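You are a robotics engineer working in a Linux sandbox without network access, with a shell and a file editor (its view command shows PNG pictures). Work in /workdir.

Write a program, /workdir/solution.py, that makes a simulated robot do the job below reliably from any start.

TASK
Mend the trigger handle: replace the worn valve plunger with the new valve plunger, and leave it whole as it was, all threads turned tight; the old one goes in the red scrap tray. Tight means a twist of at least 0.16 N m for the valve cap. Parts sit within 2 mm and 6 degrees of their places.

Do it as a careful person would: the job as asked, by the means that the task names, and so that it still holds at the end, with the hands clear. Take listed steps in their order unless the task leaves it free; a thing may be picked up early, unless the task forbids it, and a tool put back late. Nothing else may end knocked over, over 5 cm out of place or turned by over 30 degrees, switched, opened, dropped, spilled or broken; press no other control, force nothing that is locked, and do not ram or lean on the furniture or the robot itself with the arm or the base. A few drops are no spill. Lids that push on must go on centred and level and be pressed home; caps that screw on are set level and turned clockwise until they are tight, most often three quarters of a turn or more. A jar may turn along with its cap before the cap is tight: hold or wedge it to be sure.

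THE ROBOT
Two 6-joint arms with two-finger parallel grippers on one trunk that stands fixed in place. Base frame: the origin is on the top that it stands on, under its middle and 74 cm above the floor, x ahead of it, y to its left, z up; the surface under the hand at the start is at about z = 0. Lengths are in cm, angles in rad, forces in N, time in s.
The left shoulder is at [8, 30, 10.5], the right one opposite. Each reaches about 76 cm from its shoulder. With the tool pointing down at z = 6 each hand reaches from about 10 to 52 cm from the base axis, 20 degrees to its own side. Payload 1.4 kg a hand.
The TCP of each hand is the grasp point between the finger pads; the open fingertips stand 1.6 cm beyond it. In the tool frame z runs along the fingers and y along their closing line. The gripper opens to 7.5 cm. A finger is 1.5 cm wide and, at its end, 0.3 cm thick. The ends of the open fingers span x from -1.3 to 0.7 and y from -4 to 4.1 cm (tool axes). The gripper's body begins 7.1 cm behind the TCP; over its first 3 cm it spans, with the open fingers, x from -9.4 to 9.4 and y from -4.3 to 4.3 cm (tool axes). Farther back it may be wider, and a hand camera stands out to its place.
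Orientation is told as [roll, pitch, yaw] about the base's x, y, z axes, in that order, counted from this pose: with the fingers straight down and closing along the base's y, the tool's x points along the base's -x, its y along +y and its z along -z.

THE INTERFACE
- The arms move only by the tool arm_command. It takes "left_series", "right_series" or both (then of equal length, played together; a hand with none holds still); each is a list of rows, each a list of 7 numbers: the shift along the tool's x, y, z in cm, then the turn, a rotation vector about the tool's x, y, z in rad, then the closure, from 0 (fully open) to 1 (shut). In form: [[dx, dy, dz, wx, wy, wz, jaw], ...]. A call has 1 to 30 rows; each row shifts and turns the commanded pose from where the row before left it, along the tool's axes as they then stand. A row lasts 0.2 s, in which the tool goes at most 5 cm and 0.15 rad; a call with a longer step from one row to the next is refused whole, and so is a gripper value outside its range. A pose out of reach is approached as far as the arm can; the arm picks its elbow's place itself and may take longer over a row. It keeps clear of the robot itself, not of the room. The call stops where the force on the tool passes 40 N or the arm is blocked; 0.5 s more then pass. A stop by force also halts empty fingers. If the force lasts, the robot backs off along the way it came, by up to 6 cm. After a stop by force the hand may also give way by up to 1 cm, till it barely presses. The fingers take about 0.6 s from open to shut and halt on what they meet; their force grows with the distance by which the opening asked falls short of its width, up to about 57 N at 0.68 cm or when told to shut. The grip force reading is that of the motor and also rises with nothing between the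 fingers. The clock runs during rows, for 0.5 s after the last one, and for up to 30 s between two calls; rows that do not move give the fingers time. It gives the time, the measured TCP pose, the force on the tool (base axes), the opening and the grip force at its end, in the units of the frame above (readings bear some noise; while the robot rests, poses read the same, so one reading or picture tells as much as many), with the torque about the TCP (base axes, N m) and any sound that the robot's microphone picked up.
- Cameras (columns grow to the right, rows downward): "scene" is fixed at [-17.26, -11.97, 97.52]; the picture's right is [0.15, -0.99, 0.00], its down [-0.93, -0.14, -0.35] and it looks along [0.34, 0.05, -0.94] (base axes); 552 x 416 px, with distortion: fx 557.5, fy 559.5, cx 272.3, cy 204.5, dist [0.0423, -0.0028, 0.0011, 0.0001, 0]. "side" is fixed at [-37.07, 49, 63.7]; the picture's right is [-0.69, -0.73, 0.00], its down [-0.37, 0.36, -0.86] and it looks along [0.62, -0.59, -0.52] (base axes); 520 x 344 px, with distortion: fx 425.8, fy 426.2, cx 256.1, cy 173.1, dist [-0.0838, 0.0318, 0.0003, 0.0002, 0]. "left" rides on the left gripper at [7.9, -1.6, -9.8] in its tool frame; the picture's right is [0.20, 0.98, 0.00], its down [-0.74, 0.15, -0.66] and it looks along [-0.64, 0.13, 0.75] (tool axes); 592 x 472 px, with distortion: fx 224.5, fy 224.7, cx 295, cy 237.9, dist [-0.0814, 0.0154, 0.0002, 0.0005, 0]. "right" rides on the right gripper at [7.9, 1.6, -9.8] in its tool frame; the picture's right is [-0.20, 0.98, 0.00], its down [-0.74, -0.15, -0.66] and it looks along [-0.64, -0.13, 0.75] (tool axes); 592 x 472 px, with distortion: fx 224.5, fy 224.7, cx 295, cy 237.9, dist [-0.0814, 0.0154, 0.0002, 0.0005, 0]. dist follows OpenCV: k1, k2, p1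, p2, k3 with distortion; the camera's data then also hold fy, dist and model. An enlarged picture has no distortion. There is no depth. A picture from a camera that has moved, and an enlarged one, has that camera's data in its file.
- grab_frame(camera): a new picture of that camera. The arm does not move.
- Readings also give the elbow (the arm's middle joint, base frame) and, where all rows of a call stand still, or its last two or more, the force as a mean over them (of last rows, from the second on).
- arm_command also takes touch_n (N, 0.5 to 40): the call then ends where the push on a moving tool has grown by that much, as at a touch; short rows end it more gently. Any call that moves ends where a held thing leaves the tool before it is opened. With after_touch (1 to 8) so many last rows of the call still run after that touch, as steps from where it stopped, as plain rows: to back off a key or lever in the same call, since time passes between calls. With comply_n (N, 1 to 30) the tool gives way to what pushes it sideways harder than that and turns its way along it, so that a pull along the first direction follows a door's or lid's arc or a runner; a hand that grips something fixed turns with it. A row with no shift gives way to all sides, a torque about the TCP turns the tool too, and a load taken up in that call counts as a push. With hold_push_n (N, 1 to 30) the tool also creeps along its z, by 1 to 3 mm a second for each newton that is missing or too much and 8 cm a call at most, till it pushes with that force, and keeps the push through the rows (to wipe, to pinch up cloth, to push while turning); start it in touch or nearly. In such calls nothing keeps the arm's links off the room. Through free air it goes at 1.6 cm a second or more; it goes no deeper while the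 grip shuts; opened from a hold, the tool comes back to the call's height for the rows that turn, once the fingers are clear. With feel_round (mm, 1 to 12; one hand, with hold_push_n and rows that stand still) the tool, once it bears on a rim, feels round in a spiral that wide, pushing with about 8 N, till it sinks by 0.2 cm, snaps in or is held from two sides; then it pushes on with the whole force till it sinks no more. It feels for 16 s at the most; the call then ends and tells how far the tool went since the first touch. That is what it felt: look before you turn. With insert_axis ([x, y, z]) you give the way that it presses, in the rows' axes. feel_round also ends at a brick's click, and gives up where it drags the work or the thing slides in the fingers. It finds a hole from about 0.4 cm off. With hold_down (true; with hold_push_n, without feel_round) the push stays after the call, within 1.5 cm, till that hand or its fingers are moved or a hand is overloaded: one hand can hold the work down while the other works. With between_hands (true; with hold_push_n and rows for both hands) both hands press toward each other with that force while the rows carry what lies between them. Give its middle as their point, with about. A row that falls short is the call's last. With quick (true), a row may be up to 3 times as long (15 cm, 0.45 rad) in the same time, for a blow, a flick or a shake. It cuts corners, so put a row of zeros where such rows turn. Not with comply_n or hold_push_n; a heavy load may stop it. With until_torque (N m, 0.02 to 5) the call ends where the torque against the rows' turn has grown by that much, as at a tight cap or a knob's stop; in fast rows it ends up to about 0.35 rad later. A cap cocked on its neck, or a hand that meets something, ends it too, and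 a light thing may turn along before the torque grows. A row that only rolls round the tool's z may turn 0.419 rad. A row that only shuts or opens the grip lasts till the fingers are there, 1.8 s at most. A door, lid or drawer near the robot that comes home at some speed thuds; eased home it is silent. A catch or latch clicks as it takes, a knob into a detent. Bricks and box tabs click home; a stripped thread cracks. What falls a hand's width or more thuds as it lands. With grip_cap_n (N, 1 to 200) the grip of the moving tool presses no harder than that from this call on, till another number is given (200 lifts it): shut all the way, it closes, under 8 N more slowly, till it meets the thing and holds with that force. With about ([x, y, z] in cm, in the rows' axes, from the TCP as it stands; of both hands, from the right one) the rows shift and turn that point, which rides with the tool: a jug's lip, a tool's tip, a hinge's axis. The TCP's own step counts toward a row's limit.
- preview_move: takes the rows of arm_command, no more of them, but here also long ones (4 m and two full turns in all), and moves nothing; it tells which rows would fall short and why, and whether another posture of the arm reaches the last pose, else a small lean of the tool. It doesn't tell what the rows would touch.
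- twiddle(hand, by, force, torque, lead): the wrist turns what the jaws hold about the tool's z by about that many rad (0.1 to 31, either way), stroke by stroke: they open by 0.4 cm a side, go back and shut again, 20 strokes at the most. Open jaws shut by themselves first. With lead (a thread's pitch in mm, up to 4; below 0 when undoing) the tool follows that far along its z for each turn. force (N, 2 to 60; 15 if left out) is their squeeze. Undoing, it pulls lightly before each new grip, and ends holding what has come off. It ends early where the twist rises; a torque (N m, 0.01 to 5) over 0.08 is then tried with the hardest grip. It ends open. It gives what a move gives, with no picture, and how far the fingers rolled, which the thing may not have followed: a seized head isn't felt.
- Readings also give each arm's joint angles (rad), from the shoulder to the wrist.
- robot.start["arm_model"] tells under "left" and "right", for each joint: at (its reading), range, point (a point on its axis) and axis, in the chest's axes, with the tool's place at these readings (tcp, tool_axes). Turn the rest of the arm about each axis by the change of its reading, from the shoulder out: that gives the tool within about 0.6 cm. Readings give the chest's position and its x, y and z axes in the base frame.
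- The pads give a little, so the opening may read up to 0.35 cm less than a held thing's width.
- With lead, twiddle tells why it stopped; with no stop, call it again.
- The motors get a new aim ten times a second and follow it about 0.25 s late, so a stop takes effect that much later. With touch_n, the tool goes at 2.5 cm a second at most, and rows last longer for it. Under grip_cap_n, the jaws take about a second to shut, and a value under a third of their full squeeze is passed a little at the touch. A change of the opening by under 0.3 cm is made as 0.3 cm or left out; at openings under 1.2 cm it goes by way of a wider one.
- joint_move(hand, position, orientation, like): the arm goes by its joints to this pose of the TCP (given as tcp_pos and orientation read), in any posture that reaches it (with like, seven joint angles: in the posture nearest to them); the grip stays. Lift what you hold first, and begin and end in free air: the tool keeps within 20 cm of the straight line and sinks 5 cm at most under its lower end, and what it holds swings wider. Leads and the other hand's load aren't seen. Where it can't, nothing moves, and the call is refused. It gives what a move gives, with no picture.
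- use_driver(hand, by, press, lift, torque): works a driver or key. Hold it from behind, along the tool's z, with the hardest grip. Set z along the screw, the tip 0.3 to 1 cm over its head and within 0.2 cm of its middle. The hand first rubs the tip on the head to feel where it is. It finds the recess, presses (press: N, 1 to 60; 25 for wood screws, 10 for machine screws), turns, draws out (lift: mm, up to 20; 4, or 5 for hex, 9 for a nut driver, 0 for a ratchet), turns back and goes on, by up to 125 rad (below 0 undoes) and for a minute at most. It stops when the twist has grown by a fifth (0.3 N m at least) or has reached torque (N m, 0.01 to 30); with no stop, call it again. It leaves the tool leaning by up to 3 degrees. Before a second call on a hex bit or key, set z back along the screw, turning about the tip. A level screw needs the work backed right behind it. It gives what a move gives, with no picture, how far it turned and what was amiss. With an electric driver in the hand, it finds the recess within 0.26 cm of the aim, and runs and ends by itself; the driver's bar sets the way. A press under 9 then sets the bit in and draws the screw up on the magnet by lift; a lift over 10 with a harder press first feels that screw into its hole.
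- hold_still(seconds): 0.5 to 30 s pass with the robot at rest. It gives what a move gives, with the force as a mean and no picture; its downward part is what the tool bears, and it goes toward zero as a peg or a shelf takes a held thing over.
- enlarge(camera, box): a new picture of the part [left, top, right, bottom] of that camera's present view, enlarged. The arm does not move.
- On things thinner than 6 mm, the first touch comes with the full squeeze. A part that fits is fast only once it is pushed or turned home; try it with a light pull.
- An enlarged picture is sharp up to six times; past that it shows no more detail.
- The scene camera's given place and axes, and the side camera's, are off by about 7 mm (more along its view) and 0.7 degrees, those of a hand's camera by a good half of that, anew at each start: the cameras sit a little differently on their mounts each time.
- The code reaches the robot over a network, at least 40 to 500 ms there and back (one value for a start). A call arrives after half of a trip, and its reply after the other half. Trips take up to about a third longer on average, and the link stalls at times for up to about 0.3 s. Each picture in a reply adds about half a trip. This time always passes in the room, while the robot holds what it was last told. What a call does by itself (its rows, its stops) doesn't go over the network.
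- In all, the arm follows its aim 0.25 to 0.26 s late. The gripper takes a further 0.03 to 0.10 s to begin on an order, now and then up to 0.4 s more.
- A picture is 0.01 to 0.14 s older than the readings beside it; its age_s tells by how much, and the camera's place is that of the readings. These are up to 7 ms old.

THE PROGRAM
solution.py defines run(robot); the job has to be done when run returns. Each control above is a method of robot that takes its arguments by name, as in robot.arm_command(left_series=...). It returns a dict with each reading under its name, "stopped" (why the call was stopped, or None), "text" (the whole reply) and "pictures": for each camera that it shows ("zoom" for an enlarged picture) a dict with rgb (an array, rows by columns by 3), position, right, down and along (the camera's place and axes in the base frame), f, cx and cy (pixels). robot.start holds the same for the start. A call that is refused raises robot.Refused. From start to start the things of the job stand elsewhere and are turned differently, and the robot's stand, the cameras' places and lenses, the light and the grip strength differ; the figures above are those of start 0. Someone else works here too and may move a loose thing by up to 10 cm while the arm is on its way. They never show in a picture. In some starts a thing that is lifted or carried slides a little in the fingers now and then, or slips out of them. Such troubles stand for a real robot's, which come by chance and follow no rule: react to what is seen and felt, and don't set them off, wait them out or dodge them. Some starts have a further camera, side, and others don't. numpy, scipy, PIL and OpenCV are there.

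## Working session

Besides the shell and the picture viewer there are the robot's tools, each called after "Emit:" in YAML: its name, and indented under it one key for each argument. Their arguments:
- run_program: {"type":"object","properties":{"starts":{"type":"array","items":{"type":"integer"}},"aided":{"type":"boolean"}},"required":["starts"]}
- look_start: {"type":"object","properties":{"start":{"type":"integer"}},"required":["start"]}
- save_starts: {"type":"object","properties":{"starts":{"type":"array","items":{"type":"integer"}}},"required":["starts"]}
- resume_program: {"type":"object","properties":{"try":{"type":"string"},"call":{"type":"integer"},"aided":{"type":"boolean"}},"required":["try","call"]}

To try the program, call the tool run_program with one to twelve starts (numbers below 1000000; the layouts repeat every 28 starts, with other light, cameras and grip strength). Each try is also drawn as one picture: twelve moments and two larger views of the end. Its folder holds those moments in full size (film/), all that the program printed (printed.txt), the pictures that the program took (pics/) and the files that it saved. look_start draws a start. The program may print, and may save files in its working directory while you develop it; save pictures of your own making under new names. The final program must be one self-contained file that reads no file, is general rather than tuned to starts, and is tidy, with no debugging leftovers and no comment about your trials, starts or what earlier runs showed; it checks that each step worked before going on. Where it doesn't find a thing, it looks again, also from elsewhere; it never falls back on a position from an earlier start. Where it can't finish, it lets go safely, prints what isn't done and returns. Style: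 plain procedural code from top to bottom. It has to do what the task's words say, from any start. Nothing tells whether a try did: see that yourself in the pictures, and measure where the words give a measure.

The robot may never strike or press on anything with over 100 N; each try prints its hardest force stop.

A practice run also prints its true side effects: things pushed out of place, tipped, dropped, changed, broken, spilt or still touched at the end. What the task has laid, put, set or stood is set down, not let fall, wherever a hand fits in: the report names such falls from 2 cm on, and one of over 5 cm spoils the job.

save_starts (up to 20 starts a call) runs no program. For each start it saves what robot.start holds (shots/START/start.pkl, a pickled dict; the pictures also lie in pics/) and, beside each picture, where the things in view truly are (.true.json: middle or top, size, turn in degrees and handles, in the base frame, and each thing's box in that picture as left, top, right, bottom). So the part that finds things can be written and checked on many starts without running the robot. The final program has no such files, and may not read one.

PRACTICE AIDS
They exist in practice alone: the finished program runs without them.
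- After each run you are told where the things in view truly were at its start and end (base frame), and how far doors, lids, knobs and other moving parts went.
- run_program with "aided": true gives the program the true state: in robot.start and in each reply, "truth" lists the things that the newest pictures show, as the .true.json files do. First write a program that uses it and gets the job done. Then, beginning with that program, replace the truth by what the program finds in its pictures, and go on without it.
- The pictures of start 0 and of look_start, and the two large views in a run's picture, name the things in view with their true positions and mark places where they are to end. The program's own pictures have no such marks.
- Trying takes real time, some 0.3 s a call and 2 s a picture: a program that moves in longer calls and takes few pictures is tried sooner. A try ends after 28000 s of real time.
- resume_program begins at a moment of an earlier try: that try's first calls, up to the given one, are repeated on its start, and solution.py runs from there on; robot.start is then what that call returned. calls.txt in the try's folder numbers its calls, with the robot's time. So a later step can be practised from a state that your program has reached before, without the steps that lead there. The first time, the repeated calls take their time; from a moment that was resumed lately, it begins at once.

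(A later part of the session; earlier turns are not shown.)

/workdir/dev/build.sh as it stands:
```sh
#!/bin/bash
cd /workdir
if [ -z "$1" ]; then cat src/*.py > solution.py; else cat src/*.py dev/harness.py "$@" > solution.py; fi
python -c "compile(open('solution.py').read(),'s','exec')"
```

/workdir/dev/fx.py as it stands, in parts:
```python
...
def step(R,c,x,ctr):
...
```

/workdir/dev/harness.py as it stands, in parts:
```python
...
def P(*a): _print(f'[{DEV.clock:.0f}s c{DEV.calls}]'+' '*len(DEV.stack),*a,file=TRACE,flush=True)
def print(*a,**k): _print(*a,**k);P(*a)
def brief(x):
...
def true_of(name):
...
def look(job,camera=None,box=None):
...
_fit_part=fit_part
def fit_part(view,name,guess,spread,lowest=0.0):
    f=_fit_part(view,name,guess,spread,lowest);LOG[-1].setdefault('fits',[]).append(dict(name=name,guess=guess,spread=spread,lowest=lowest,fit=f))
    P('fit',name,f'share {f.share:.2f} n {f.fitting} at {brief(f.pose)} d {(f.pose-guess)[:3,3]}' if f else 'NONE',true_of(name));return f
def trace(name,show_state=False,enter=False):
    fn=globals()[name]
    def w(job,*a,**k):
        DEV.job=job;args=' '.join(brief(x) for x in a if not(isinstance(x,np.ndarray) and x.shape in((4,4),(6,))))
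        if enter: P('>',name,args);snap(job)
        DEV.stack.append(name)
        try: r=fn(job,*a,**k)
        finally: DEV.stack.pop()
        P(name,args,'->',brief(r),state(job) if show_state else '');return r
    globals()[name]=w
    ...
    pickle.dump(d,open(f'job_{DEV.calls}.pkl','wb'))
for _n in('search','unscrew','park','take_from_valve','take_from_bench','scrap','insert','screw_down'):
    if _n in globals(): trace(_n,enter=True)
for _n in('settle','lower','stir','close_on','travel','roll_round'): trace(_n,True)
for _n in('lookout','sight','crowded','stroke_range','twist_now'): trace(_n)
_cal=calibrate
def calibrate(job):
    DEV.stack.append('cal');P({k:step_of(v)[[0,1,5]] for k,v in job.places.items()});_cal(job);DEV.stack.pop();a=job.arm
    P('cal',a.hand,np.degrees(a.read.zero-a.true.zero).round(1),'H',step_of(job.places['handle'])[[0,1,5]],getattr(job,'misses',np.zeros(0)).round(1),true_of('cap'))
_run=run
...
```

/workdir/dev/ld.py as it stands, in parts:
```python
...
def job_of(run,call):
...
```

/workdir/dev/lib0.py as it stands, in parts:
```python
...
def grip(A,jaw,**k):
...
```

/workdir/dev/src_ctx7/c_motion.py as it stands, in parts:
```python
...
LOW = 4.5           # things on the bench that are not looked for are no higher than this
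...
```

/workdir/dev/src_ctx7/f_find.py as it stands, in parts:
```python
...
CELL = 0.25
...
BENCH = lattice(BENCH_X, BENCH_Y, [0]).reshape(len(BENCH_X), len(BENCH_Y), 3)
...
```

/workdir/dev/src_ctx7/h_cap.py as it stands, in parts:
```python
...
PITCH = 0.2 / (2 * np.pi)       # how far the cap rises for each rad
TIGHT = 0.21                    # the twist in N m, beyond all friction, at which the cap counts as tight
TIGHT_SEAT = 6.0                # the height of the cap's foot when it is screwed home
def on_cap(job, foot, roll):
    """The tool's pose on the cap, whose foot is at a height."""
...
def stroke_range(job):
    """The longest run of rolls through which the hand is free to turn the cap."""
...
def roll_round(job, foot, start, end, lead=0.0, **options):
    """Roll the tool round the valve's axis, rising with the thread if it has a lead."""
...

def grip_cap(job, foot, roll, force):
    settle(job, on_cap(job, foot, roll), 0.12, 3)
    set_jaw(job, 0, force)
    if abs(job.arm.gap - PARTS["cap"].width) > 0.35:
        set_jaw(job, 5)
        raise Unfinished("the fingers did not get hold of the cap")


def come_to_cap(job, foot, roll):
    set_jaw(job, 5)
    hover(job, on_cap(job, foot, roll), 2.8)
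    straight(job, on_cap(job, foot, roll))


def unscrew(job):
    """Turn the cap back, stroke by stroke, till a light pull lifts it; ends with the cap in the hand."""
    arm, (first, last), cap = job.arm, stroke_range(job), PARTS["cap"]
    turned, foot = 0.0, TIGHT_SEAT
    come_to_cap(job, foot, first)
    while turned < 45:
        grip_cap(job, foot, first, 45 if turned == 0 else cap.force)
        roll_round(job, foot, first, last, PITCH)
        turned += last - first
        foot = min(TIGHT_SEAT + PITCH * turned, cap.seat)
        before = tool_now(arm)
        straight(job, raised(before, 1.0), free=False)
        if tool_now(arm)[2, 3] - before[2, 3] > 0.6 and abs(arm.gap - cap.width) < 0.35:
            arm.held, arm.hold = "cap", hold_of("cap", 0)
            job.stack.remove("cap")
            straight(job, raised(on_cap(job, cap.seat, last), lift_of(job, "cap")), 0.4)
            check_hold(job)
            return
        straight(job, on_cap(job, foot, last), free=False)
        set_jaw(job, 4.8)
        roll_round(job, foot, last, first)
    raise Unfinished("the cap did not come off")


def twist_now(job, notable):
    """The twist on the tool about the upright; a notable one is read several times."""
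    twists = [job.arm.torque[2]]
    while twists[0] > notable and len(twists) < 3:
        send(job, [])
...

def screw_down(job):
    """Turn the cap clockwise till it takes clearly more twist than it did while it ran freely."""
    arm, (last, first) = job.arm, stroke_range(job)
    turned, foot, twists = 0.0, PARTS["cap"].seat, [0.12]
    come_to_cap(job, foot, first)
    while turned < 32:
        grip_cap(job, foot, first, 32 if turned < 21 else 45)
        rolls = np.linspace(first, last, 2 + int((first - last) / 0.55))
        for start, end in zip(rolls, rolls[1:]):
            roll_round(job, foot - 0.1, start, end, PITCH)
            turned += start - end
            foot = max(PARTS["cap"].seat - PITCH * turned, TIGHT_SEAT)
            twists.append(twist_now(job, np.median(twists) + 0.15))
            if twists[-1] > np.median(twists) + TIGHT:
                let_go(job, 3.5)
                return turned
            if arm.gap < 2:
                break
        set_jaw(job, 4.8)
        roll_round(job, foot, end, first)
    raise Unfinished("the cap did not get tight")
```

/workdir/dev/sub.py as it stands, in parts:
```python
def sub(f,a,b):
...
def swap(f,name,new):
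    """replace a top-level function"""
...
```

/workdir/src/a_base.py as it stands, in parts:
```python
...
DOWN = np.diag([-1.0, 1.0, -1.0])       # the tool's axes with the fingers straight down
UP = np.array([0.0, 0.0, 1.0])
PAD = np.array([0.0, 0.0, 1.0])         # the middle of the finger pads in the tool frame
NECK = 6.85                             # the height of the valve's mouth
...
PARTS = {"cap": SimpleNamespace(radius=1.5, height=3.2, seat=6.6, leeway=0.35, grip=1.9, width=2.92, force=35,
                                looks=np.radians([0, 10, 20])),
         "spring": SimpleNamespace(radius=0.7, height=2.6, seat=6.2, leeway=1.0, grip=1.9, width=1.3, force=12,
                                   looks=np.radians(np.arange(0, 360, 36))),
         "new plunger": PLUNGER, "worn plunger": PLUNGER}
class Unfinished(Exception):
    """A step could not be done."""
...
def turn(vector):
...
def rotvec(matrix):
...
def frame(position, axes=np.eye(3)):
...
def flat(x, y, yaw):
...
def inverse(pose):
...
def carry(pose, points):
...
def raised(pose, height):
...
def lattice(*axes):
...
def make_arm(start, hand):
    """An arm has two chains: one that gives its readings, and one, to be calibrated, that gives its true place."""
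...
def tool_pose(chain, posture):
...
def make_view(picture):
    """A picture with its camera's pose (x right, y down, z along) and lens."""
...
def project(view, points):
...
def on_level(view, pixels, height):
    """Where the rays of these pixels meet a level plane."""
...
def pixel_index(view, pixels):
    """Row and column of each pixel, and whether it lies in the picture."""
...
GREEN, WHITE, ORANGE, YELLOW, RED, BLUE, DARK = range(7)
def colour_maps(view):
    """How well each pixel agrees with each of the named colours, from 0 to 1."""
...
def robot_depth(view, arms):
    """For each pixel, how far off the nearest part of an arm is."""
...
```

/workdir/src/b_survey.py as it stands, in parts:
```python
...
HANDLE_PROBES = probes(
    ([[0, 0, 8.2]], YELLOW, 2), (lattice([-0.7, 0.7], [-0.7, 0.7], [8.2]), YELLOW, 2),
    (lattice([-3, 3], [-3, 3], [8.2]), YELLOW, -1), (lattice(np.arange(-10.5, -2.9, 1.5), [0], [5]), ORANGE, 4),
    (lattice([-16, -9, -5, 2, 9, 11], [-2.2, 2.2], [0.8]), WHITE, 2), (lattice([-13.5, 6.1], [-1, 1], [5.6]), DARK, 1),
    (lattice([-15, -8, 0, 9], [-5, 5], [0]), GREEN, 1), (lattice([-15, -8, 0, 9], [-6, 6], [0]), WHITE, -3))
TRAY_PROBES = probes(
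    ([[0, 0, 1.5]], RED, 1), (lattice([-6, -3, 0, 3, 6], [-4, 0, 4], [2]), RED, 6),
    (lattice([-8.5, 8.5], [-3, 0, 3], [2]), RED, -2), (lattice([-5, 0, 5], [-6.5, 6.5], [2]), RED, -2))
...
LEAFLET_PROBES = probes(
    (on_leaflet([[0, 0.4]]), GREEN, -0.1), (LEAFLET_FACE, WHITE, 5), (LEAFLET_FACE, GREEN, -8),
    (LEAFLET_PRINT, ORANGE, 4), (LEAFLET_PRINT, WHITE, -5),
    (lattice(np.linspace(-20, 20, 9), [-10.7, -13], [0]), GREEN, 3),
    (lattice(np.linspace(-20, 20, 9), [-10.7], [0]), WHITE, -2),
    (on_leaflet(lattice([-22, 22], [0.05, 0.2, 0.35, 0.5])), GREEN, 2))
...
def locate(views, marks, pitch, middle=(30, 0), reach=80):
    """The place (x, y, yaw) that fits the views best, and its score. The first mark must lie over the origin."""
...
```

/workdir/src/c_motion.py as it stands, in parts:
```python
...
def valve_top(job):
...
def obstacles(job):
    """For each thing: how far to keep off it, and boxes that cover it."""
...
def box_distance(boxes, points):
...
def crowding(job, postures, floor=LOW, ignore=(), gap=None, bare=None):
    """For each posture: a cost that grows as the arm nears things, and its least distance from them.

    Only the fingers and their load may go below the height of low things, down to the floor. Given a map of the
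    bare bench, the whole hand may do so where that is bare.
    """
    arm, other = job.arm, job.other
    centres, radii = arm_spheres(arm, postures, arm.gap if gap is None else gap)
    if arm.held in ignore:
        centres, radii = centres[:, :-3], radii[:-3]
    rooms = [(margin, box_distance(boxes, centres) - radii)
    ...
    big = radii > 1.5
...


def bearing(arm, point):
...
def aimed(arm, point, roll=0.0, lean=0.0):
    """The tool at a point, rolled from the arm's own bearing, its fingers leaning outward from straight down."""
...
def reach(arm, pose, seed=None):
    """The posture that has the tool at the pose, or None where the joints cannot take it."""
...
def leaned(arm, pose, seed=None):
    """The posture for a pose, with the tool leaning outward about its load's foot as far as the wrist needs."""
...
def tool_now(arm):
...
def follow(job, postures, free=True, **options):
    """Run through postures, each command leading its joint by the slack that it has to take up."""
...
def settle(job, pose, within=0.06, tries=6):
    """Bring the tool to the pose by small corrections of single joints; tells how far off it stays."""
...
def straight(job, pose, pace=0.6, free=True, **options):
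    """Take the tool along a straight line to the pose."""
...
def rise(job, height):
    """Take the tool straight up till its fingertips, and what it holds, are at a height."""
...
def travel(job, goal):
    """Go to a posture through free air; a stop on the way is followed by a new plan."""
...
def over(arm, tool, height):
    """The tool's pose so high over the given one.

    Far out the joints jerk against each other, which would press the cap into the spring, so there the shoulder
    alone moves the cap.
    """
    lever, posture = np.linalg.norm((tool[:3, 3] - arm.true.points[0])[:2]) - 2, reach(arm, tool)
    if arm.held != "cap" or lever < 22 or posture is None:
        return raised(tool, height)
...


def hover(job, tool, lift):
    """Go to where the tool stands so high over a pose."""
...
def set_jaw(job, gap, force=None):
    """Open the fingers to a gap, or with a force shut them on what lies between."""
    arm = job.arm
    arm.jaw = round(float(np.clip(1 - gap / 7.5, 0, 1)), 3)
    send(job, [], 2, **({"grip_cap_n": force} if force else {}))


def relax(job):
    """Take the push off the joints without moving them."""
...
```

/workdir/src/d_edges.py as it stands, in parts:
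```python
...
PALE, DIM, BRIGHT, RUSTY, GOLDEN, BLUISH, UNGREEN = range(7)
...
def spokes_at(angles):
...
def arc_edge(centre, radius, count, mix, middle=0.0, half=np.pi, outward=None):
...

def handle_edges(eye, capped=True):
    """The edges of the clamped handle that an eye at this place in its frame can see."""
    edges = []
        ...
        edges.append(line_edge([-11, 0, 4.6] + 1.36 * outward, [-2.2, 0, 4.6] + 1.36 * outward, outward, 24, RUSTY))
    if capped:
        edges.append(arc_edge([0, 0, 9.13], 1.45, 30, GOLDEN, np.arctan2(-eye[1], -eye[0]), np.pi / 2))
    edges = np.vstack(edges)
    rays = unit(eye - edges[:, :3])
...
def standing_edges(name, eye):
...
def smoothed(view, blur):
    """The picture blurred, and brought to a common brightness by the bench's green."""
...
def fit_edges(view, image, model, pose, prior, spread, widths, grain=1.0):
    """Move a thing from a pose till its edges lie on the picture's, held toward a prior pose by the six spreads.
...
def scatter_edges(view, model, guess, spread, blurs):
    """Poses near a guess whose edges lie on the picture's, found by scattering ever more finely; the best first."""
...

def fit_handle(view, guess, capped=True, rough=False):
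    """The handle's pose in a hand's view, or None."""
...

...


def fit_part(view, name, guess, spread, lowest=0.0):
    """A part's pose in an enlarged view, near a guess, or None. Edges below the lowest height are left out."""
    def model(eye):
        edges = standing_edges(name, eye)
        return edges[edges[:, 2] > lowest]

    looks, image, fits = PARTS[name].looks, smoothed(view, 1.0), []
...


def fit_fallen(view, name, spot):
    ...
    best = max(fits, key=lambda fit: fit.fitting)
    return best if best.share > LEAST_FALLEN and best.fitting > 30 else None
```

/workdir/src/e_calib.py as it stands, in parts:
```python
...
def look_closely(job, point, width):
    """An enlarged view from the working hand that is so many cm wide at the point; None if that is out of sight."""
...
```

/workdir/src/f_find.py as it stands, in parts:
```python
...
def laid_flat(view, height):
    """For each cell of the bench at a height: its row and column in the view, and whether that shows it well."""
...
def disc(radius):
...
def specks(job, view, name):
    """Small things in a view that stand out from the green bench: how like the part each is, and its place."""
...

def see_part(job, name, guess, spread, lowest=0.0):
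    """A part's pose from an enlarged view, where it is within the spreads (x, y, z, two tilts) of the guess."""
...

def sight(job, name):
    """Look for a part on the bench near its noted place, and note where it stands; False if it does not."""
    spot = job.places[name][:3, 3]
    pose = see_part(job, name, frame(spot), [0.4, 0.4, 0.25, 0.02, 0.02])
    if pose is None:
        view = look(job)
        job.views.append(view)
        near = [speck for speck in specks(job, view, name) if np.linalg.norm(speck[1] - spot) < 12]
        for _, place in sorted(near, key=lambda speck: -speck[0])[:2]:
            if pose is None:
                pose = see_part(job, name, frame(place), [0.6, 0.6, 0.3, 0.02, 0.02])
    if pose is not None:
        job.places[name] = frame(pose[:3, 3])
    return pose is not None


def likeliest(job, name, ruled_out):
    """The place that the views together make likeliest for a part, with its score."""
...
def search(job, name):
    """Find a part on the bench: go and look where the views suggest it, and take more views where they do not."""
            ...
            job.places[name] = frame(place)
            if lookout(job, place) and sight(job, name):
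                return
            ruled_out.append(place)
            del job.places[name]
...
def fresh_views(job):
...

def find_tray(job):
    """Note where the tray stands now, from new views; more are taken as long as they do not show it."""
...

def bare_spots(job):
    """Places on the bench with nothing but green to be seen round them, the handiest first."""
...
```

```bash
cd /workdir; cat > /tmp/e2.py <<'E'
exec(open('/workdir/dev/sub.py').read())
sub('d','best.share > LEAST_FALLEN and best.fitting > 30','best.share > 0.4 and best.fitting > 25')
swap('f','stances','''
def stances(job, hold, spot, lift, ignore, bare=None):
    """The ways to have a part upright at a spot and lifted over it, as (cost, the part's pose), the best first."""
    arm, found = job.arm, []
    for roll in np.linspace(-1.6, 1.6, 17):
        pose = frame(spot, turn([0, 0, bearing(arm, spot) + roll]))
        tool = pose @ inverse(hold)
        low = reach(arm, tool)
        high = None if low is None else leaned(arm, raised(tool, lift), low)
        if high is not None:
            cost, room = crowding(job, [low, high], 0, ignore, bare=bare)
            lean = np.linalg.norm(rotvec(tool[:3, :3].T @ tool_pose(arm.true, high)[:3, :3]))
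            if room.min() > -0.4:
                found.append((cost.sum() + 0.1 * roll ** 2 + (lean if spot[2] < 1 else 20 * lean), pose))
    return sorted(found, key=lambda stance: stance[0])
''')
swap('f','hold_of','''
def gripping(point, yaw, lean):
    """The tool with its pads at a point, the fingers leaning so far from straight down toward the yaw."""
    return frame(point, turn([0, 0, yaw]) @ turn([0, -lean, 0]) @ DOWN) @ frame(-PAD)


def hold_of(name, lean):
    """A standing part's pose in the tool frame when the fingers, with this lean, grip it."""
    return inverse(gripping(PARTS[name].grip * UP, 0, lean))
''')
swap('f','lookout','''
def lookout(job, spot, height=11, aside=0.0):
    """Go where the hand's camera has a spot on the bench in sight; False where there is no such place."""
    arm, options = job.arm, []
    for roll, back, lean in lattice([0, -0.7, 0.7, -1.4, 1.4], [0, 4, 10], [0, 0.3]):
        ahead = turn([0, 0, bearing(arm, spot) + roll])[:, 0]
        posture = leaned(arm, aimed(arm, spot * [1, 1, 0] + height * UP - back * ahead, roll, lean))
        if posture is not None:
            cost, room = crowding(job, posture)
            if room[0] > 0.5:
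                options.append((cost[0] + 0.2 * (roll - aside) ** 2 + 0.1 * back + lean, posture))
    if options:
        travel(job, min(options, key=lambda option: option[0])[1])
    return bool(options)
''')
swap('f','see_part','''
def see_part(job, name, guess, spread):
    """A part's pose from an enlarged view, where it is within the spreads (x, y, z, two tilts) of the guess."""
    view = look_closely(job, carry(guess, PARTS[name].height / 2 * UP), 6.5 + 4 * spread[0])
    fit = view and fit_part(view, name, guess, np.array(spread))
    return fit.pose if fit else None


def make_out(job, name, place):
    """The pose of a part that stands or lies where the hand's camera has a speck, or None."""
    middle = place + PARTS[name].height / 2 * UP
    view = look_closely(job, middle, 9)
    standing = view and fit_part(view, name, frame(place), np.array([0.6, 0.6, 0.3, 0.02, 0.02]))
    if standing:
        return frame(standing.pose[:3, 3])
    fallen = view and fit_fallen(view, name, on_level(view, project(view, middle), PARTS[name].radius)[0])
    return fallen.pose if fallen else None


def lies(job, name):
    return job.places[name][2, 2] < 0.7
''')
swap('f','sight','''
def sight(job, name):
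    """Look for a part on the bench near its noted place, and note its pose; False if it is not there."""
    spot = job.places[name][:3, 3]
    pose = None if lies(job, name) else see_part(job, name, frame(spot), [0.4, 0.4, 0.25, 0.02, 0.02])
    if pose is not None:
        job.places[name] = frame(pose[:3, 3])
        return True
    job.views.append(look(job))
    near = [speck for speck in specks(job, job.views[-1], name) if np.linalg.norm(speck[1] - spot) < 12]
    for _, place in sorted(near, key=lambda speck: -speck[0])[:2]:
        pose = make_out(job, name, place)
        if pose is not None:
            job.places[name] = pose
            return True
    return False
''')
sub('f','''            if lookout(job, place) and sight(job, name):
                return
''','''            if any(lookout(job, place, 11, aside) and sight(job, name) for aside in (0, 1.4)[:1 + (score > 0.8)]):
                return
''')
sub('f','''def find_tray(job):''','''def find(job, name):
    """Make sure of a part's pose: look for it where it was last, and then everywhere."""
    if not (name in job.places and lookout(job, job.places[name][:3, 3]) and sight(job, name)):
        fresh_views(job)
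        search(job, name)


def find_tray(job):''')
swap('f','bare_spots','''
def in_tray(job):
    """Whether something small is to be seen on the tray's floor, from one side or another."""
    floor = carry(job.places["tray"], lattice(np.arange(-5.5, 5.6, CELL), np.arange(-3.5, 3.6, CELL), [0.8]))
    for aside in (None, 1.4, -1.4):
        if aside is None or lookout(job, job.places["tray"][:3, 3], 14, aside):
            view = look(job)
            row, column, seen = pixel_index(view, project(view, floor))
            seen &= view.robot[row, column] > 500
            other = seen & (colour_maps(view)[row, column, RED] < 0.2)
            if 1 < other.sum() * CELL ** 2 < 0.35 * seen.sum() * CELL ** 2:
                return True
    return False


def bare_map(job, name=None):
    """For each cell of the bench, how far round it the views show nothing but green, or the named part."""
    bare = np.zeros(BENCH.shape[:2], bool)
    if name:
        bare = np.linalg.norm(BENCH - carry(job.places[name], PARTS[name].height / 2 * UP), axis=-1) < 4
    for view in job.views:
        row, column, seen = laid_flat(view, 0)
        bare |= seen & (colour_maps(view)[row, column, GREEN] > 0.3)
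    bare = cv2.morphologyEx(bare.astype(np.uint8), cv2.MORPH_CLOSE, disc(0.3))
    return cv2.distanceTransform(bare, cv2.DIST_L2, 5) * CELL


def bare_spots(job):
    """Places on the bench with nothing but green to be seen round them, the handiest first."""
    room, spots = bare_map(job)[::8, ::8].ravel(), BENCH[::8, ::8].reshape(-1, 3)
    for name, (_, boxes) in obstacles(job).items():
        room = np.minimum(room, box_distance(boxes, spots) - (2 if name in PARTS or name == "leaflet" else 0))
    radius = np.linalg.norm(spots - job.arm.true.points[0] * [1, 1, 0], axis=1)
    cost = 0.05 * np.linalg.norm(spots - job.valve, axis=1) + 0.08 * np.abs(radius - 23)
    cost += 0.5 * np.maximum(6 - room, 0)
    order = np.argsort(cost)
    return spots[order[(room[order] > 3) & (np.abs(radius[order] - 28) < 12)]]


def survey(job):
    """Find the leaflet, the handle and the tray, and take the arm that is nearer to the valve."""
    views = {name: make_view(picture) for name, picture in job.robot.start["pictures"].items()}
    for view in views.values():
        view.robot = robot_depth(view, [job.arm, job.other])
    job.views, all_views = [views[name] for name in job.cameras], list(views.values())
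    for swing in (-0.6, -0.6, 0.6, 0.6, 0, 0, None):
        for name, marks, pitch, among in (("leaflet", LEAFLET_PROBES, 3, all_views),
                                          ("handle", HANDLE_PROBES, 1, job.views), ("tray", TRAY_PROBES, 2, job.views)):
            place, score = locate(among, marks, pitch)
            if score > (0.5 if name == "tray" else 0.45):
                job.places[name] = flat(*place)
        if "handle" in job.places:
            break
        if swing is None:
            raise Unfinished("the trigger handle was not found")
        job.arm, job.other = job.other, job.arm
        lookout(job, job.arm.true.points[0] + 18 * turn([0, 0, swing])[:, 0], 20)
        fresh_views(job)
        all_views = job.views
    if (job.places["handle"][1, 3] > 0) != (job.arm.hand == "left"):
        job.arm, job.other = job.other, job.arm
''')
sub('d','''def fit_part(view, name, guess, spread, lowest=0.0):
    """A part's pose in an enlarged view, near a guess, or None. Edges below the lowest height are left out."""
    def model(eye):
        edges = standing_edges(name, eye)
        return edges[edges[:, 2] > lowest]
''','''def fit_part(view, name, guess, spread):
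    """A standing part's pose in an enlarged view, near a guess, or None."""
    def model(eye):
        return standing_edges(name, eye)
''')
sub('d','''def handle_edges(eye, capped=True):''','''def handle_edges(eye):''')
sub('d','''    if capped:
        edges.append(arc_edge([0, 0, 9.13], 1.45, 30, GOLDEN, np.arctan2(-eye[1], -eye[0]), np.pi / 2))
''','''    edges.append(arc_edge([0, 0, 9.13], 1.45, 30, GOLDEN, np.arctan2(-eye[1], -eye[0]), np.pi / 2))
''')
swap('d','fit_handle','''
def fit_handle(view, guess, rough):
    """The handle's pose in a hand's view, or None."""
    image, spread = smoothed(view, 0.6), np.array([3, 3, 3, 0.15, 0.15, 0.3])
    fits = [] if rough else [fit_edges(view, image, handle_edges, guess, guess, spread, (4, 3, 2, 1.5))]
    if rough or fits[0].share < 0.75:
        scatter = np.array([0.8, 0.8, 1, 0.05, 0.05, 0.05]) * (1 if rough else 0.4)
        for trial in scatter_edges(view, handle_edges, guess, scatter, (7, 5, 3.5, 2.5, 2) if rough else (4, 3, 2)):
            fits.append(fit_edges(view, image, handle_edges, trial, guess, spread, (4, 3, 2, 1.5)))
    best = max(fits, key=lambda fit: fit.fitting)
    return best if best.share > 0.62 and best.fitting > 80 else None
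''')
E
python /tmp/e2.py
cat > src/g_parts.py <<'E'


# ---------------------------------------------------------------- setting down

CARRY = LOW + 0.8       # the height at which a part's foot crosses the bench


def check_hold(job):
    """See how the part sits in the fingers; False if it cannot be made out."""
    arm = job.arm
    for spread in ([0.2, 0.07, 0.25, 0.01, 0.035], [0.45, 0.07, 0.5, 0.01, 0.15]):
        pose = see_part(job, arm.held, tool_now(arm) @ arm.hold, spread)
        if pose is not None:
            arm.hold = inverse(tool_now(arm)) @ pose
            return True
    return False


def lower(job, tool, start, end, pace=0.3):
    """Feel the way down from one height over a pose to another; tells the height at which the tool rests."""
    for height in np.linspace(start, end, 2 + int((start - end) / pace))[1:]:
        straight(job, over(job.arm, tool, height), free=False)
        left = tool_now(job.arm)[2, 3] - tool[2, 3]
        if left - height > 0.4:
            break
    return left


def let_go(job, lift):
    """Open the fingers without a jerk, and rise."""
    arm = job.arm
    relax(job)
    width, arm.held = arm.gap, None
    set_jaw(job, width + 2)
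    rise(job, carry(tool_now(arm), [0, 0, 1.6])[2] + lift)


def crowded(job, spot):
    """Whether the hand's camera shows anything but the bench round a spot."""
    view = look(job)
    view.robot = cv2.erode(view.robot, np.ones((21, 21)))
    job.views.append(view)
    row, column, seen = laid_flat(view, 0)
    near = seen & (np.linalg.norm(BENCH - spot, axis=-1) < 3)
    return (colour_maps(view)[row, column, GREEN][near] < 0.2).sum() * CELL ** 2 > 1.0


def parking_places(job, hold, bare=None):
    """Poses on the bare bench at which a part in this hold can be set down, the handiest first."""
    tried = []
    for spot in bare_spots(job):
        if len(tried) < 50 and all(np.linalg.norm(spot - other) > 3.5 for other in tried):
            tried.append(spot)
            ways = stances(job, hold, spot, CARRY, [job.arm.held], bare)
            if ways and ways[0][0] < (0.3 if bare is None else 1.5) + 0.1 * len(tried):
                yield ways[0][1]


def park(job, name, rest=None):
    """Set the held part down on a bare place of the bench, and see that it is there.

    For a part that does not hang upright, rest is the pose in the tool frame that is to come onto the bench.
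    """
    arm = job.arm
    for pose in parking_places(job, arm.hold) if rest is None else parking_places(job, rest, bare_map(job)):
        hover(job, pose @ inverse(arm.hold if rest is None else rest), CARRY)
        if crowded(job, pose[:3, 3]):
            continue
        if rest is None:
            check_hold(job)
        tool = pose @ inverse(arm.hold if rest is None else rest)
        straight(job, over(arm, tool, 0.8))
        settle(job, over(arm, tool, 0.8), 0.15, 2)
        lower(job, tool, 0.8, -0.9)
        job.places[name] = frame((tool_now(arm) @ arm.hold)[:3, 3])
        let_go(job, CARRY)
        if rest is not None or not sight(job, name):
            find(job, name)
        return True
    raise Unfinished(f"there is no bare place for the {name}")


def tray_stance(job):
    """A tool pose that has the held part's foot on the tray's floor, well inside its rim."""
    arm, options = job.arm, []
    for spot in carry(job.places["tray"], lattice([-2.5, 0, 2.5], [-1, 0, 1], [0.4])):
        for roll in (0, -0.5, 0.5, -1, 1):
            tool = frame(spot, turn([0, 0, bearing(arm, spot) + roll])) @ inverse(arm.hold)
            postures = [leaned(arm, raised(tool, lift)) for lift in (0, CARRY)]
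            if all(posture is not None for posture in postures):
                pose = tool_pose(arm.true, postures[0])
                lean = np.linalg.norm(rotvec(tool[:3, :3].T @ pose[:3, :3]))
                off_middle = np.linalg.norm(spot - job.places["tray"][:3, 3])
                options.append((crowding(job, postures, 0)[0].sum() + 3 * lean + 0.1 * (off_middle + roll ** 2), pose))
    if not options:
        raise Unfinished("the scrap tray is out of the hand's reach")
    return min(options, key=lambda option: option[0])[1]


def scrap(job, name):
    """Set the held part down in the tray; False if it is not to be seen there afterwards."""
    arm = job.arm
    for _ in range(4):
        tool = tray_stance(job)
        hover(job, tool, CARRY)
        find_tray(job)
        foot = carry(inverse(job.places["tray"]) @ tool @ arm.hold, [0, 0, 0])
        if (np.abs(foot[:2]) < [4, 2.3]).all():
            straight(job, raised(tool, 1.2))
            lower(job, tool, 1.2, -1.5, 0.4)
            let_go(job, CARRY)
            return in_tray(job)
    raise Unfinished(f"the scrap tray did not stay in its place for the {name}")


def lift_of(job, name):
    """How far a part has to rise from its seat to be clear of what stays in the valve."""
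    below = [PARTS[other].seat + PARTS[other].height for other in job.stack if other != name]
    return max([NECK + 0.3] + below) + 0.7 - PARTS[name].seat


def valve_stances(job, name, hold):
    return stances(job, hold, job.valve + PARTS[name].seat * UP, lift_of(job, name), ["valve", name])


def stir(job, tool, height):
    """Slide the held part round on what it has met, bearing lightly, till it sinks; tells the tool's height."""
    middle = over(job.arm, tool, height - 0.45)
    for radius in (0.15, 0.3):
        circle = [frame(shift) @ middle for shift in radius * spokes_at(np.arange(9) * np.pi / 4)]
        postures = [leaned(job.arm, pose, job.arm.angles) for pose in [*circle, middle]]
        follow(job, [posture for posture in postures if posture is not None], free=False)
        left = lower(job, tool, height - 0.45, height - 0.7)
        if left < height - 0.4:
            break
    return left


def insert(job, name):
    """Lower the held part into its seat in the valve; where it will not go in, park it to be gripped anew."""
    arm, lift = job.arm, lift_of(job, name)
    for attempt in range(4):
        ways = valve_stances(job, name, arm.hold)
        ways = [pose for cost, pose in ways if cost < ways[0][0] + 0.3]
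        if not ways:
            break
        pose = ways[5 * attempt % len(ways)]
        hover(job, pose @ inverse(arm.hold), lift)
        check_hold(job)
        tool = pose @ inverse(arm.hold)
        straight(job, over(arm, tool, lift - 0.4))
        if settle(job, over(arm, tool, lift - 0.4), 0.05) > 0.5:
            continue
        height = lower(job, tool, lift - 0.4, -0.4)
        for _ in range(2):
            if height > 0.35:
                sunk = stir(job, tool, height)
                if sunk > height - 0.4:
                    break
                height = lower(job, tool, sunk, -0.4)
        if height < PARTS[name].leeway:
            job.stack.append(name)
            let_go(job, lift)
            return True
        straight(job, over(arm, tool, lift))
    park(job, name)
    return False


# ---------------------------------------------------------------- picking up

TURN_UP = 1.4       # a lying part that is turned up so far and set down finds its foot by itself


def choose_grip(job, name):
    """The part's pose and its hold in the hand that leave the arm the most room, there and at the valve."""
    options = []
    for lean in (0, 0.15, -0.15, 0.3, -0.3, 0.45, 0.6):
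        hold = hold_of(name, lean)
        at_valve = valve_stances(job, name, hold)
        here = at_valve if name in job.stack else stances(job, hold, job.places[name][:3, 3], CARRY, [name])
        if here:
            options.append((here[0][0] + (at_valve[0][0] if at_valve else 20) + 4 * abs(lean), here[0][1], hold))
            if options[-1][0] < 0.6:
                break
    if not options:
        raise Unfinished(f"the {name} is out of the hand's reach")
    return min(options, key=lambda option: option[0])[1:]


def close_on(job, name, pose, lift):
    """Shut the fingers on a part that is at a pose, and lift it; False if they did not get it."""
    arm, part = job.arm, PARTS[name]
    set_jaw(job, 0, part.force)
    if abs(arm.gap - part.width) < 0.3:
        arm.held, arm.hold = name, inverse(tool_now(arm)) @ pose
        arm.hold[1, 3] = 0
        job.places.pop(name, None)
        job.stack = [other for other in job.stack if other != name]
    else:
        set_jaw(job, part.width + 2.2)
    straight(job, raised(tool_now(arm), lift), 0.4)
    return arm.held == name


def take_from_valve(job, name):
    """Draw a part out of the valve; False if the fingers do not find it there."""
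    arm, lift = job.arm, lift_of(job, name)
    set_jaw(job, PARTS[name].width + 2.2)
    for _ in range(2):
        pose, hold = choose_grip(job, name)
        tool = pose @ inverse(hold)
        hover(job, tool, lift)
        straight(job, tool)
        settle(job, tool)
        if close_on(job, name, pose, lift):
            rise(job, pose[2, 3] + lift + (0 if check_hold(job) else 1))
            return True
    return False


def fallen_grips(job, name):
    """Ways to grip a lying part, as (cost, the tool's pose, the pose in it that is to come onto the bench).

    With leaning fingers the part can be turned up. Where there is no room for that, it is only laid elsewhere.
    """
    arm, part, bare, found = job.arm, PARTS[name], bare_map(job, name), []
    flips = [np.eye(4), frame(part.height * UP, turn([np.pi, 0, 0]))][:1 + (name == "spring")]
    for pose in [job.places[name] @ flip for flip in flips]:
        (x, y, _), to_foot = carry(pose, part.grip * UP), np.arctan2(-pose[1, 2], -pose[0, 2])
        for lean, yaw in lattice([-0.55, -0.45, -0.35, -0.2, 0, 0.2, 0.4, 0.6, 0.7, 0.8], [to_foot, to_foot + np.pi]):
            tool = gripping([x, y, max(part.radius, 0.6 * np.cos(lean) + 0.85 * abs(np.sin(lean)))], yaw, lean)
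            low = reach(arm, tool)
            high = None if low is None else leaned(arm, raised(tool, CARRY), low)
            if high is None:
                continue
            cost, room = crowding(job, [low, high], -0.5, [name], part.width + 2.4, bare)
            if room.min() > 0.3:
                found.append((cost.sum() + 5 + abs(lean), tool, inverse(tool) @ flat(x, y, to_foot)))
                if (lean > 0.5 and yaw == to_foot) or (lean < -0.3 and yaw != to_foot):
                    found.append((cost.sum() + abs(lean), tool, hold_of(name, lean - np.sign(lean) * TURN_UP)))
    return sorted(found, key=lambda grip: grip[0])


def stand_up(job, name):
    """Pick a lying part up and set it down again, upright if possible."""
    arm, bare = job.arm, bare_map(job)
    for _, tool, rest in fallen_grips(job, name):
        if next(parking_places(job, rest, bare), None) is not None:
            hover(job, tool, CARRY)
            straight(job, raised(tool, 1))
            settle(job, raised(tool, 1), 0.15, 3)
            touched = lower(job, tool, 1, -0.9)
            straight(job, raised(tool, touched + 0.15), free=False)
            if close_on(job, name, tool_now(arm) @ inverse(tool) @ job.places[name], CARRY):
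                park(job, name, rest)
            else:
                find(job, name)
            return
    raise Unfinished(f"the {name} has fallen where the hand cannot pick it up")


def come_down_to(job, name):
    """Bring the open fingers round a standing part, looking on the way; its pose, or None if it is elsewhere."""
    pose, hold = choose_grip(job, name)
    hover(job, pose @ inverse(hold), CARRY)
    for height in (1.2, 0):
        seen = sight(job, name)
        if not seen or lies(job, name) or np.linalg.norm(job.places[name][:3, 3] - pose[:3, 3]) > 0.5 + height:
            rise(job, CARRY)
            if not seen:
                find(job, name)
            return None
        pose[:3, 3] = job.places[name][:3, 3]
        straight(job, raised(pose @ inverse(hold), height))
    return pose if settle(job, pose @ inverse(hold), 0.08) < 0.4 else None


def take_from_bench(job, name):
    for _ in range(9):
        set_jaw(job, PARTS[name].width + 2.4)
        if lies(job, name):
            stand_up(job, name)
            continue
        pose = come_down_to(job, name)
        if pose is not None and close_on(job, name, pose, CARRY):
            check_hold(job)
            return
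    raise Unfinished(f"the {name} could not be picked up")
E
cat > /tmp/e3.py <<'E'
exec(open('/workdir/dev/sub.py').read())
swap('h','grip_cap','''
def grip_cap(job, foot, roll, force):
    """Shut the fingers on the cap on the valve; False, with the fingers open again, if they do not find it."""
    for _ in range(2):
        settle(job, on_cap(job, foot, roll), 0.12, 3)
        set_jaw(job, 0, force)
        if abs(job.arm.gap - PARTS["cap"].width) < 0.35:
            return True
        set_jaw(job, 5)
    rise(job, valve_top(job) + 1)
    return False
''')
swap('h','unscrew','''
def unscrew(job):
    """Turn the cap back, stroke by stroke, till a light pull lifts it; False if it is not on the valve."""
    arm, (first, last), cap = job.arm, stroke_range(job), PARTS["cap"]
    turned, foot = 0.0, TIGHT_SEAT
    come_to_cap(job, foot, first)
    while turned < 45:
        if not grip_cap(job, foot, first, 45 if turned == 0 else cap.force):
            return False
        roll_round(job, foot, first, last, PITCH)
        turned += last - first
        foot = min(TIGHT_SEAT + PITCH * turned, cap.seat)
        relax(job)
        arm.held, arm.hold, before = "cap", hold_of("cap", 0), tool_now(arm)
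        straight(job, over(arm, before, 1.0), free=False)
        if tool_now(arm)[2, 3] - before[2, 3] > 0.6:
            job.stack.remove("cap")
            for height in (2.0, lift_of(job, "cap")):
                straight(job, over(arm, before, height), 0.4)
            check_hold(job)
            rise(job, cap.seat + lift_of(job, "cap"))
            return True
        straight(job, on_cap(job, foot, last), free=False)
        arm.held = None
        set_jaw(job, 4.8)
        roll_round(job, foot, last, first)
    raise Unfinished("the cap did not come off")
''')
swap('h','screw_down','''
def screw_down(job):
    """Turn the cap clockwise till it takes clearly more twist than while it ran freely; False if that is too soon."""
    arm, (last, first), seat = job.arm, stroke_range(job), PARTS["cap"].seat
    turned, foot, twists = 0.0, seat, [0.12]
    come_to_cap(job, foot, first)
    while turned < 32 and grip_cap(job, foot, first, 32 if turned < 21 else 45):
        rolls = np.linspace(first, last, 2 + int((first - last) / 0.55))
        for start, end in zip(rolls, rolls[1:]):
            roll_round(job, foot - 0.1, start, end, PITCH)
            turned += start - end
            foot = max(seat - PITCH * turned, TIGHT_SEAT)
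            twists.append(twist_now(job, np.median(twists) + 0.15))
            if twists[-1] > np.median(twists) + TIGHT:
                let_go(job, 3.5)
                return foot < TIGHT_SEAT + 0.25
            if arm.gap < 2:
                break
        set_jaw(job, 4.8)
        roll_round(job, foot, end, first)
    rise(job, valve_top(job) + 1)
    return False
''')
E
python /tmp/e3.py
cat > src/i_run.py <<'E'


# ---------------------------------------------------------------- the job

def make_job(robot):
    start = robot.start
    return SimpleNamespace(robot=robot, arm=make_arm(start, "right"), other=make_arm(start, "left"), places={},
                           stack=["worn plunger", "spring", "cap"], shift=np.eye(4), views=[],
                           cameras=[name for name in ("scene", "side") if name in start["pictures"]])


def get_ready(job):
    survey(job)
    calibrate(job)
    search(job, "new plunger")
    if "tray" not in job.places:
        find_tray(job)


def pick_up(job, name, lost):
    """Take a part from the valve or the bench; one that was lost from sight is looked for first."""
    if name in job.stack:
        if unscrew(job) if name == "cap" else take_from_valve(job, name):
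            return
        job.stack.remove(name)
        lost = True
    if lost:
        find(job, name)
    take_from_bench(job, name)


def after_slip(job, name):
    """Take the empty fingers clear. A part that fell near the valve is first felt for in it."""
    spot = tool_now(job.arm)[:3, 3] * [1, 1, 0]
    near_valve = np.linalg.norm(spot - job.valve) < 10
    if near_valve and name not in job.stack:
        job.stack.append(name)
    if not near_valve:
        job.places[name] = frame(spot)
    set_jaw(job, PARTS[name].width + 2.2)
    rise(job, valve_top(job) + 1 if near_valve else CARRY)


def move(job, name, put_down):
    """Pick a part up and put it down as told, again and again till that has worked."""
    for attempt in range(6):
        try:
            pick_up(job, name, lost=attempt > 0)
            if put_down(job, name):
                return
        except Slipped as trouble:
            print(f"Picking up again: {trouble}.")
            after_slip(job, name)
            if put_down is scrap and name not in job.stack and in_tray(job):
                del job.places[name]
                return
    raise Unfinished(f"the {name} could not be brought to its place")


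def close_valve(job):
    """Set the cap on and screw it tight; one that jams early or does not take is set on anew."""
    for _ in range(3):
        move(job, "cap", insert)
        if screw_down(job):
            return
    raise Unfinished("the cap did not go down its thread")


def withdraw(job):
    """Set down whatever is still held, and take the open hand clear."""
    arm = job.arm
    try:
        if arm.held:
            park(job, arm.held)
    except Unfinished:
        if arm.held:
            lower(job, tool_now(arm), 0, -tool_now(arm)[2, 3])
    arm.held = None
    set_jaw(job, max(arm.gap, 5))
    rise(job, 14)


def run(robot):
    job = make_job(robot)
    steps = [("find the handle, the new plunger and the tray", get_ready),
             ("take the cap off", move, "cap", park),
             ("take the spring out", move, "spring", park),
             ("put the worn plunger in the scrap tray", move, "worn plunger", scrap),
             ("put the new plunger in", move, "new plunger", insert),
             ("put the spring back", move, "spring", insert),
             ("screw the cap on tight", close_valve)]
    try:
        while steps:
            _, step, *details = steps[0]
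            step(job, *details)
            del steps[0]
    except (Unfinished, robot.Refused) as trouble:
        print(f"Stopped: {trouble}. Not done: {'; '.join(step[0] for step in steps)}.")
    try:
        withdraw(job)
    except (Unfinished, robot.Refused) as trouble:
        print(f"The hand could not be taken clear: {trouble}.")
E
python - <<'E'
s=open('/workdir/dev/harness.py').read()
s=s.replace("def fit_part(view,name,guess,spread,lowest=0.0):\n    f=_fit_part(view,name,guess,spread,lowest);","def fit_part(view,name,guess,spread,lowest=0.0):\n    f=_fit_part(view,name,guess,spread);")
s=s.replace("def trace(name,","""_fit_fallen=fit_fallen
def fit_fallen(view,name,spot):
    f=_fit_fallen(view,name,spot);P('fallen',name,f'share {f.share:.2f} at {brief(f.pose)}' if f else 'NOT',true_of(name));return f
def trace(name,""")
s=s.replace("'insert','screw_down'):","'insert','screw_down','stand_up','after_slip','find'):").replace("'stroke_range','twist_now'","'stroke_range','twist_now','in_tray'")
s=s.replace("getattr(job,'misses',np.zeros(0)).round(1),","")
s=s.replace("r=fn(job,*a,**k)\n","r=fn(job,*a,**k)\n")
open('/workdir/dev/harness.py','w').write(s)
E
dev/build.sh dev/none.py; awk 'length>120{print FILENAME": "FNR}' src/*.py; python -m pyflakes <(cat src/*.py) 2>&1 | head
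```

```text
python3.13: No module named pyflakes
```

```bash
cd /workdir; python - <<'E'
exec(open('/workdir/dev/sub.py').read())
sub('c','    if arm.held in ignore:\n','    if arm.held and arm.held in ignore:\n')
sub('c','''    if arm.held != "cap" or lever < 22 or posture is None:''','''    if arm.held != "cap" or tool[2, 3] < NECK or lever < 22 or posture is None:''')
sub('c','''    Far out the joints jerk against each other, which would press the cap into the spring, so there the shoulder
    alone moves the cap.''','''    Far out the joints jerk against each other, which would press the cap into the spring, so over a far valve
    the shoulder alone moves the cap.''')
E
cat > dev/t60.py <<'E'
exec(open('/workdir/dev/ld.py').read())
import re
rng=np.random.default_rng(0)
for r in sys.argv[1:]:
    T=open(f'/workdir/runs/{r}/trace.txt').read();c=re.findall(r'c(\d+)\] > take_from_bench',T)[0]
    job=job_of(r,c);arm=job.arm;arm.gap=3.5;out=[];t0=time.time()
    for name in('new plunger','spring','cap'):
      home=job.places[name];p=PARTS[name]
      for k in range(3):
        spot=home[:3,3]*[1,1,0]+rng.normal(size=3)*[1,1,0];pose=flat(*spot[:2],rng.uniform(0,6.3))@frame([-p.height/2,0,p.radius],turn([0,np.pi/2,0]));res=''
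        for step in range(3):
            job.places[name]=pose;bare=bare_map(job);got=None
            for cost,tool,rest in fallen_grips(job,name):
                at=next(parking_places(job,rest,bare),None)
                if at is not None: got=at@inverse(rest)@inverse(tool)@pose;break
            if got is None: res+='X';break
            if abs(got[2,2])>.9: res+='U' if got[2,2]>0 or name=='spring' else 'D';break
            res+='r';pose=got
        out.append(res)
      job.places[name]=home;out.append('|')
    print(r,*out,round(time.time()-t0),flush=True)
E
(timeout 550 python dev/t60.py 021_start62 021_start154 021_start183 021_start271 018_start7 > /tmp/a.txt 2>&1 &) ; timeout 550 python dev/t60.py 021_start300 021_start329 018_start1 018_start2 018_start13; sleep 15; cat /tmp/a.txt; tail -n 3 runs/028_start13/calls.txt | cut -c1-150; ls runs/028_start13
```

```text
021_start300 rrr U rrU | rrr rU U | rU X X | 14
021_start329 rrr rrr U | rrr U U | rrr U X | 14
018_start1 rU U U | rU rU rU | X X X | 10
018_start2 X X X | U rU rU | rrU rU rrX | 19
018_start13 rU U X | rrU rrr U | rU rU rU | 24
021_start62 U X U | U rrr U | rrr U U | 13
021_start154 X X X | U U U | rrr rU rU | 19
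021_start183 U rrr rrr | U rU rU | U rrr rU | 23
021_start271 rrr rrr rrr | U rU U | rrr rU U | 21
229 455.7 s enlarge
230 458.9 s arm_command
231 459.2 s enlarge
calls.txt
film
film.png
job_116.pkl
job_140.pkl
job_157.pkl
job_91.pkl
log.pkl
moves.pkl
pics
printed.txt
solution.py
trace.txt
```

```bash
cd /workdir; cat > dev/t61.py <<'E'
exec(open('/workdir/dev/ld.py').read())
job=job_of('021_start329',219);arm=job.arm;job.places={};bare=np.full(BENCH.shape[:2],50.);foot=arm.true.points[0]*[1,1,0]
for lean,z in((-.35,.9),(-.55,.95),(.6,1),(.8,1.05),(-.62,1.9),(-.72,1.9),(-.85,3.85),(-.62,3.85),(.85,1.9),(.85,3.85),(1.05,3.85)):
    rows=[]
    for rad in(16,22,28,34,40):
        s=''
        for roll in np.linspace(-2,2,21):
            p=foot+[rad,0,z];t=gripping(p,roll,lean);q=reach(arm,t)
            if q is None: s+='.';continue
            room=crowding(job,q,0,gap=3,bare=bare)[1][0];s+='#' if room>0 else '+' if room>-.4 else 'o'
        rows.append(s)
    print(f'{lean:5} {z:4}',*rows)
E
python dev/t61.py
```

```text
-0.35  0.9 ##################### ##################### ##################### #########...######### ######.........######
-0.55 0.95 ##################### ##################### ########.....######## ######.........###### ####.............####
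  0.6    1 ...#####oooooo####... ..################... ..#################.. ..#################.. ..#################..
  0.8 1.05 ....##ooooooooo##.... ...##############.... ...###############... ..################... ..################...
-0.62  1.9 ##################### ##################### #######.......####### #####...........##### ####.............####
-0.72  1.9 +++++++++++++++++++++ +++++++......++++++++ ++++++.........++++++ ++++.............++++ ++++.............++++
-0.85 3.85 +######.......######+ #####...........##### ####.............#### ####.............#### ###...............###
-0.62 3.85 +###################+ ########.....######## ######.........###### #####...........##### ####.............####
 0.85  1.9 .....+ooooooooo+..... ....#############.... ...###############... ...###############... ..################...
 0.85 3.85 ....#+ooooooooo+..... ....#############.... ...###############... ...###############... ..################...
 1.05 3.85 ......ooo...ooo...... .....####...####..... ....#############.... ...##############.... ...###############...
```

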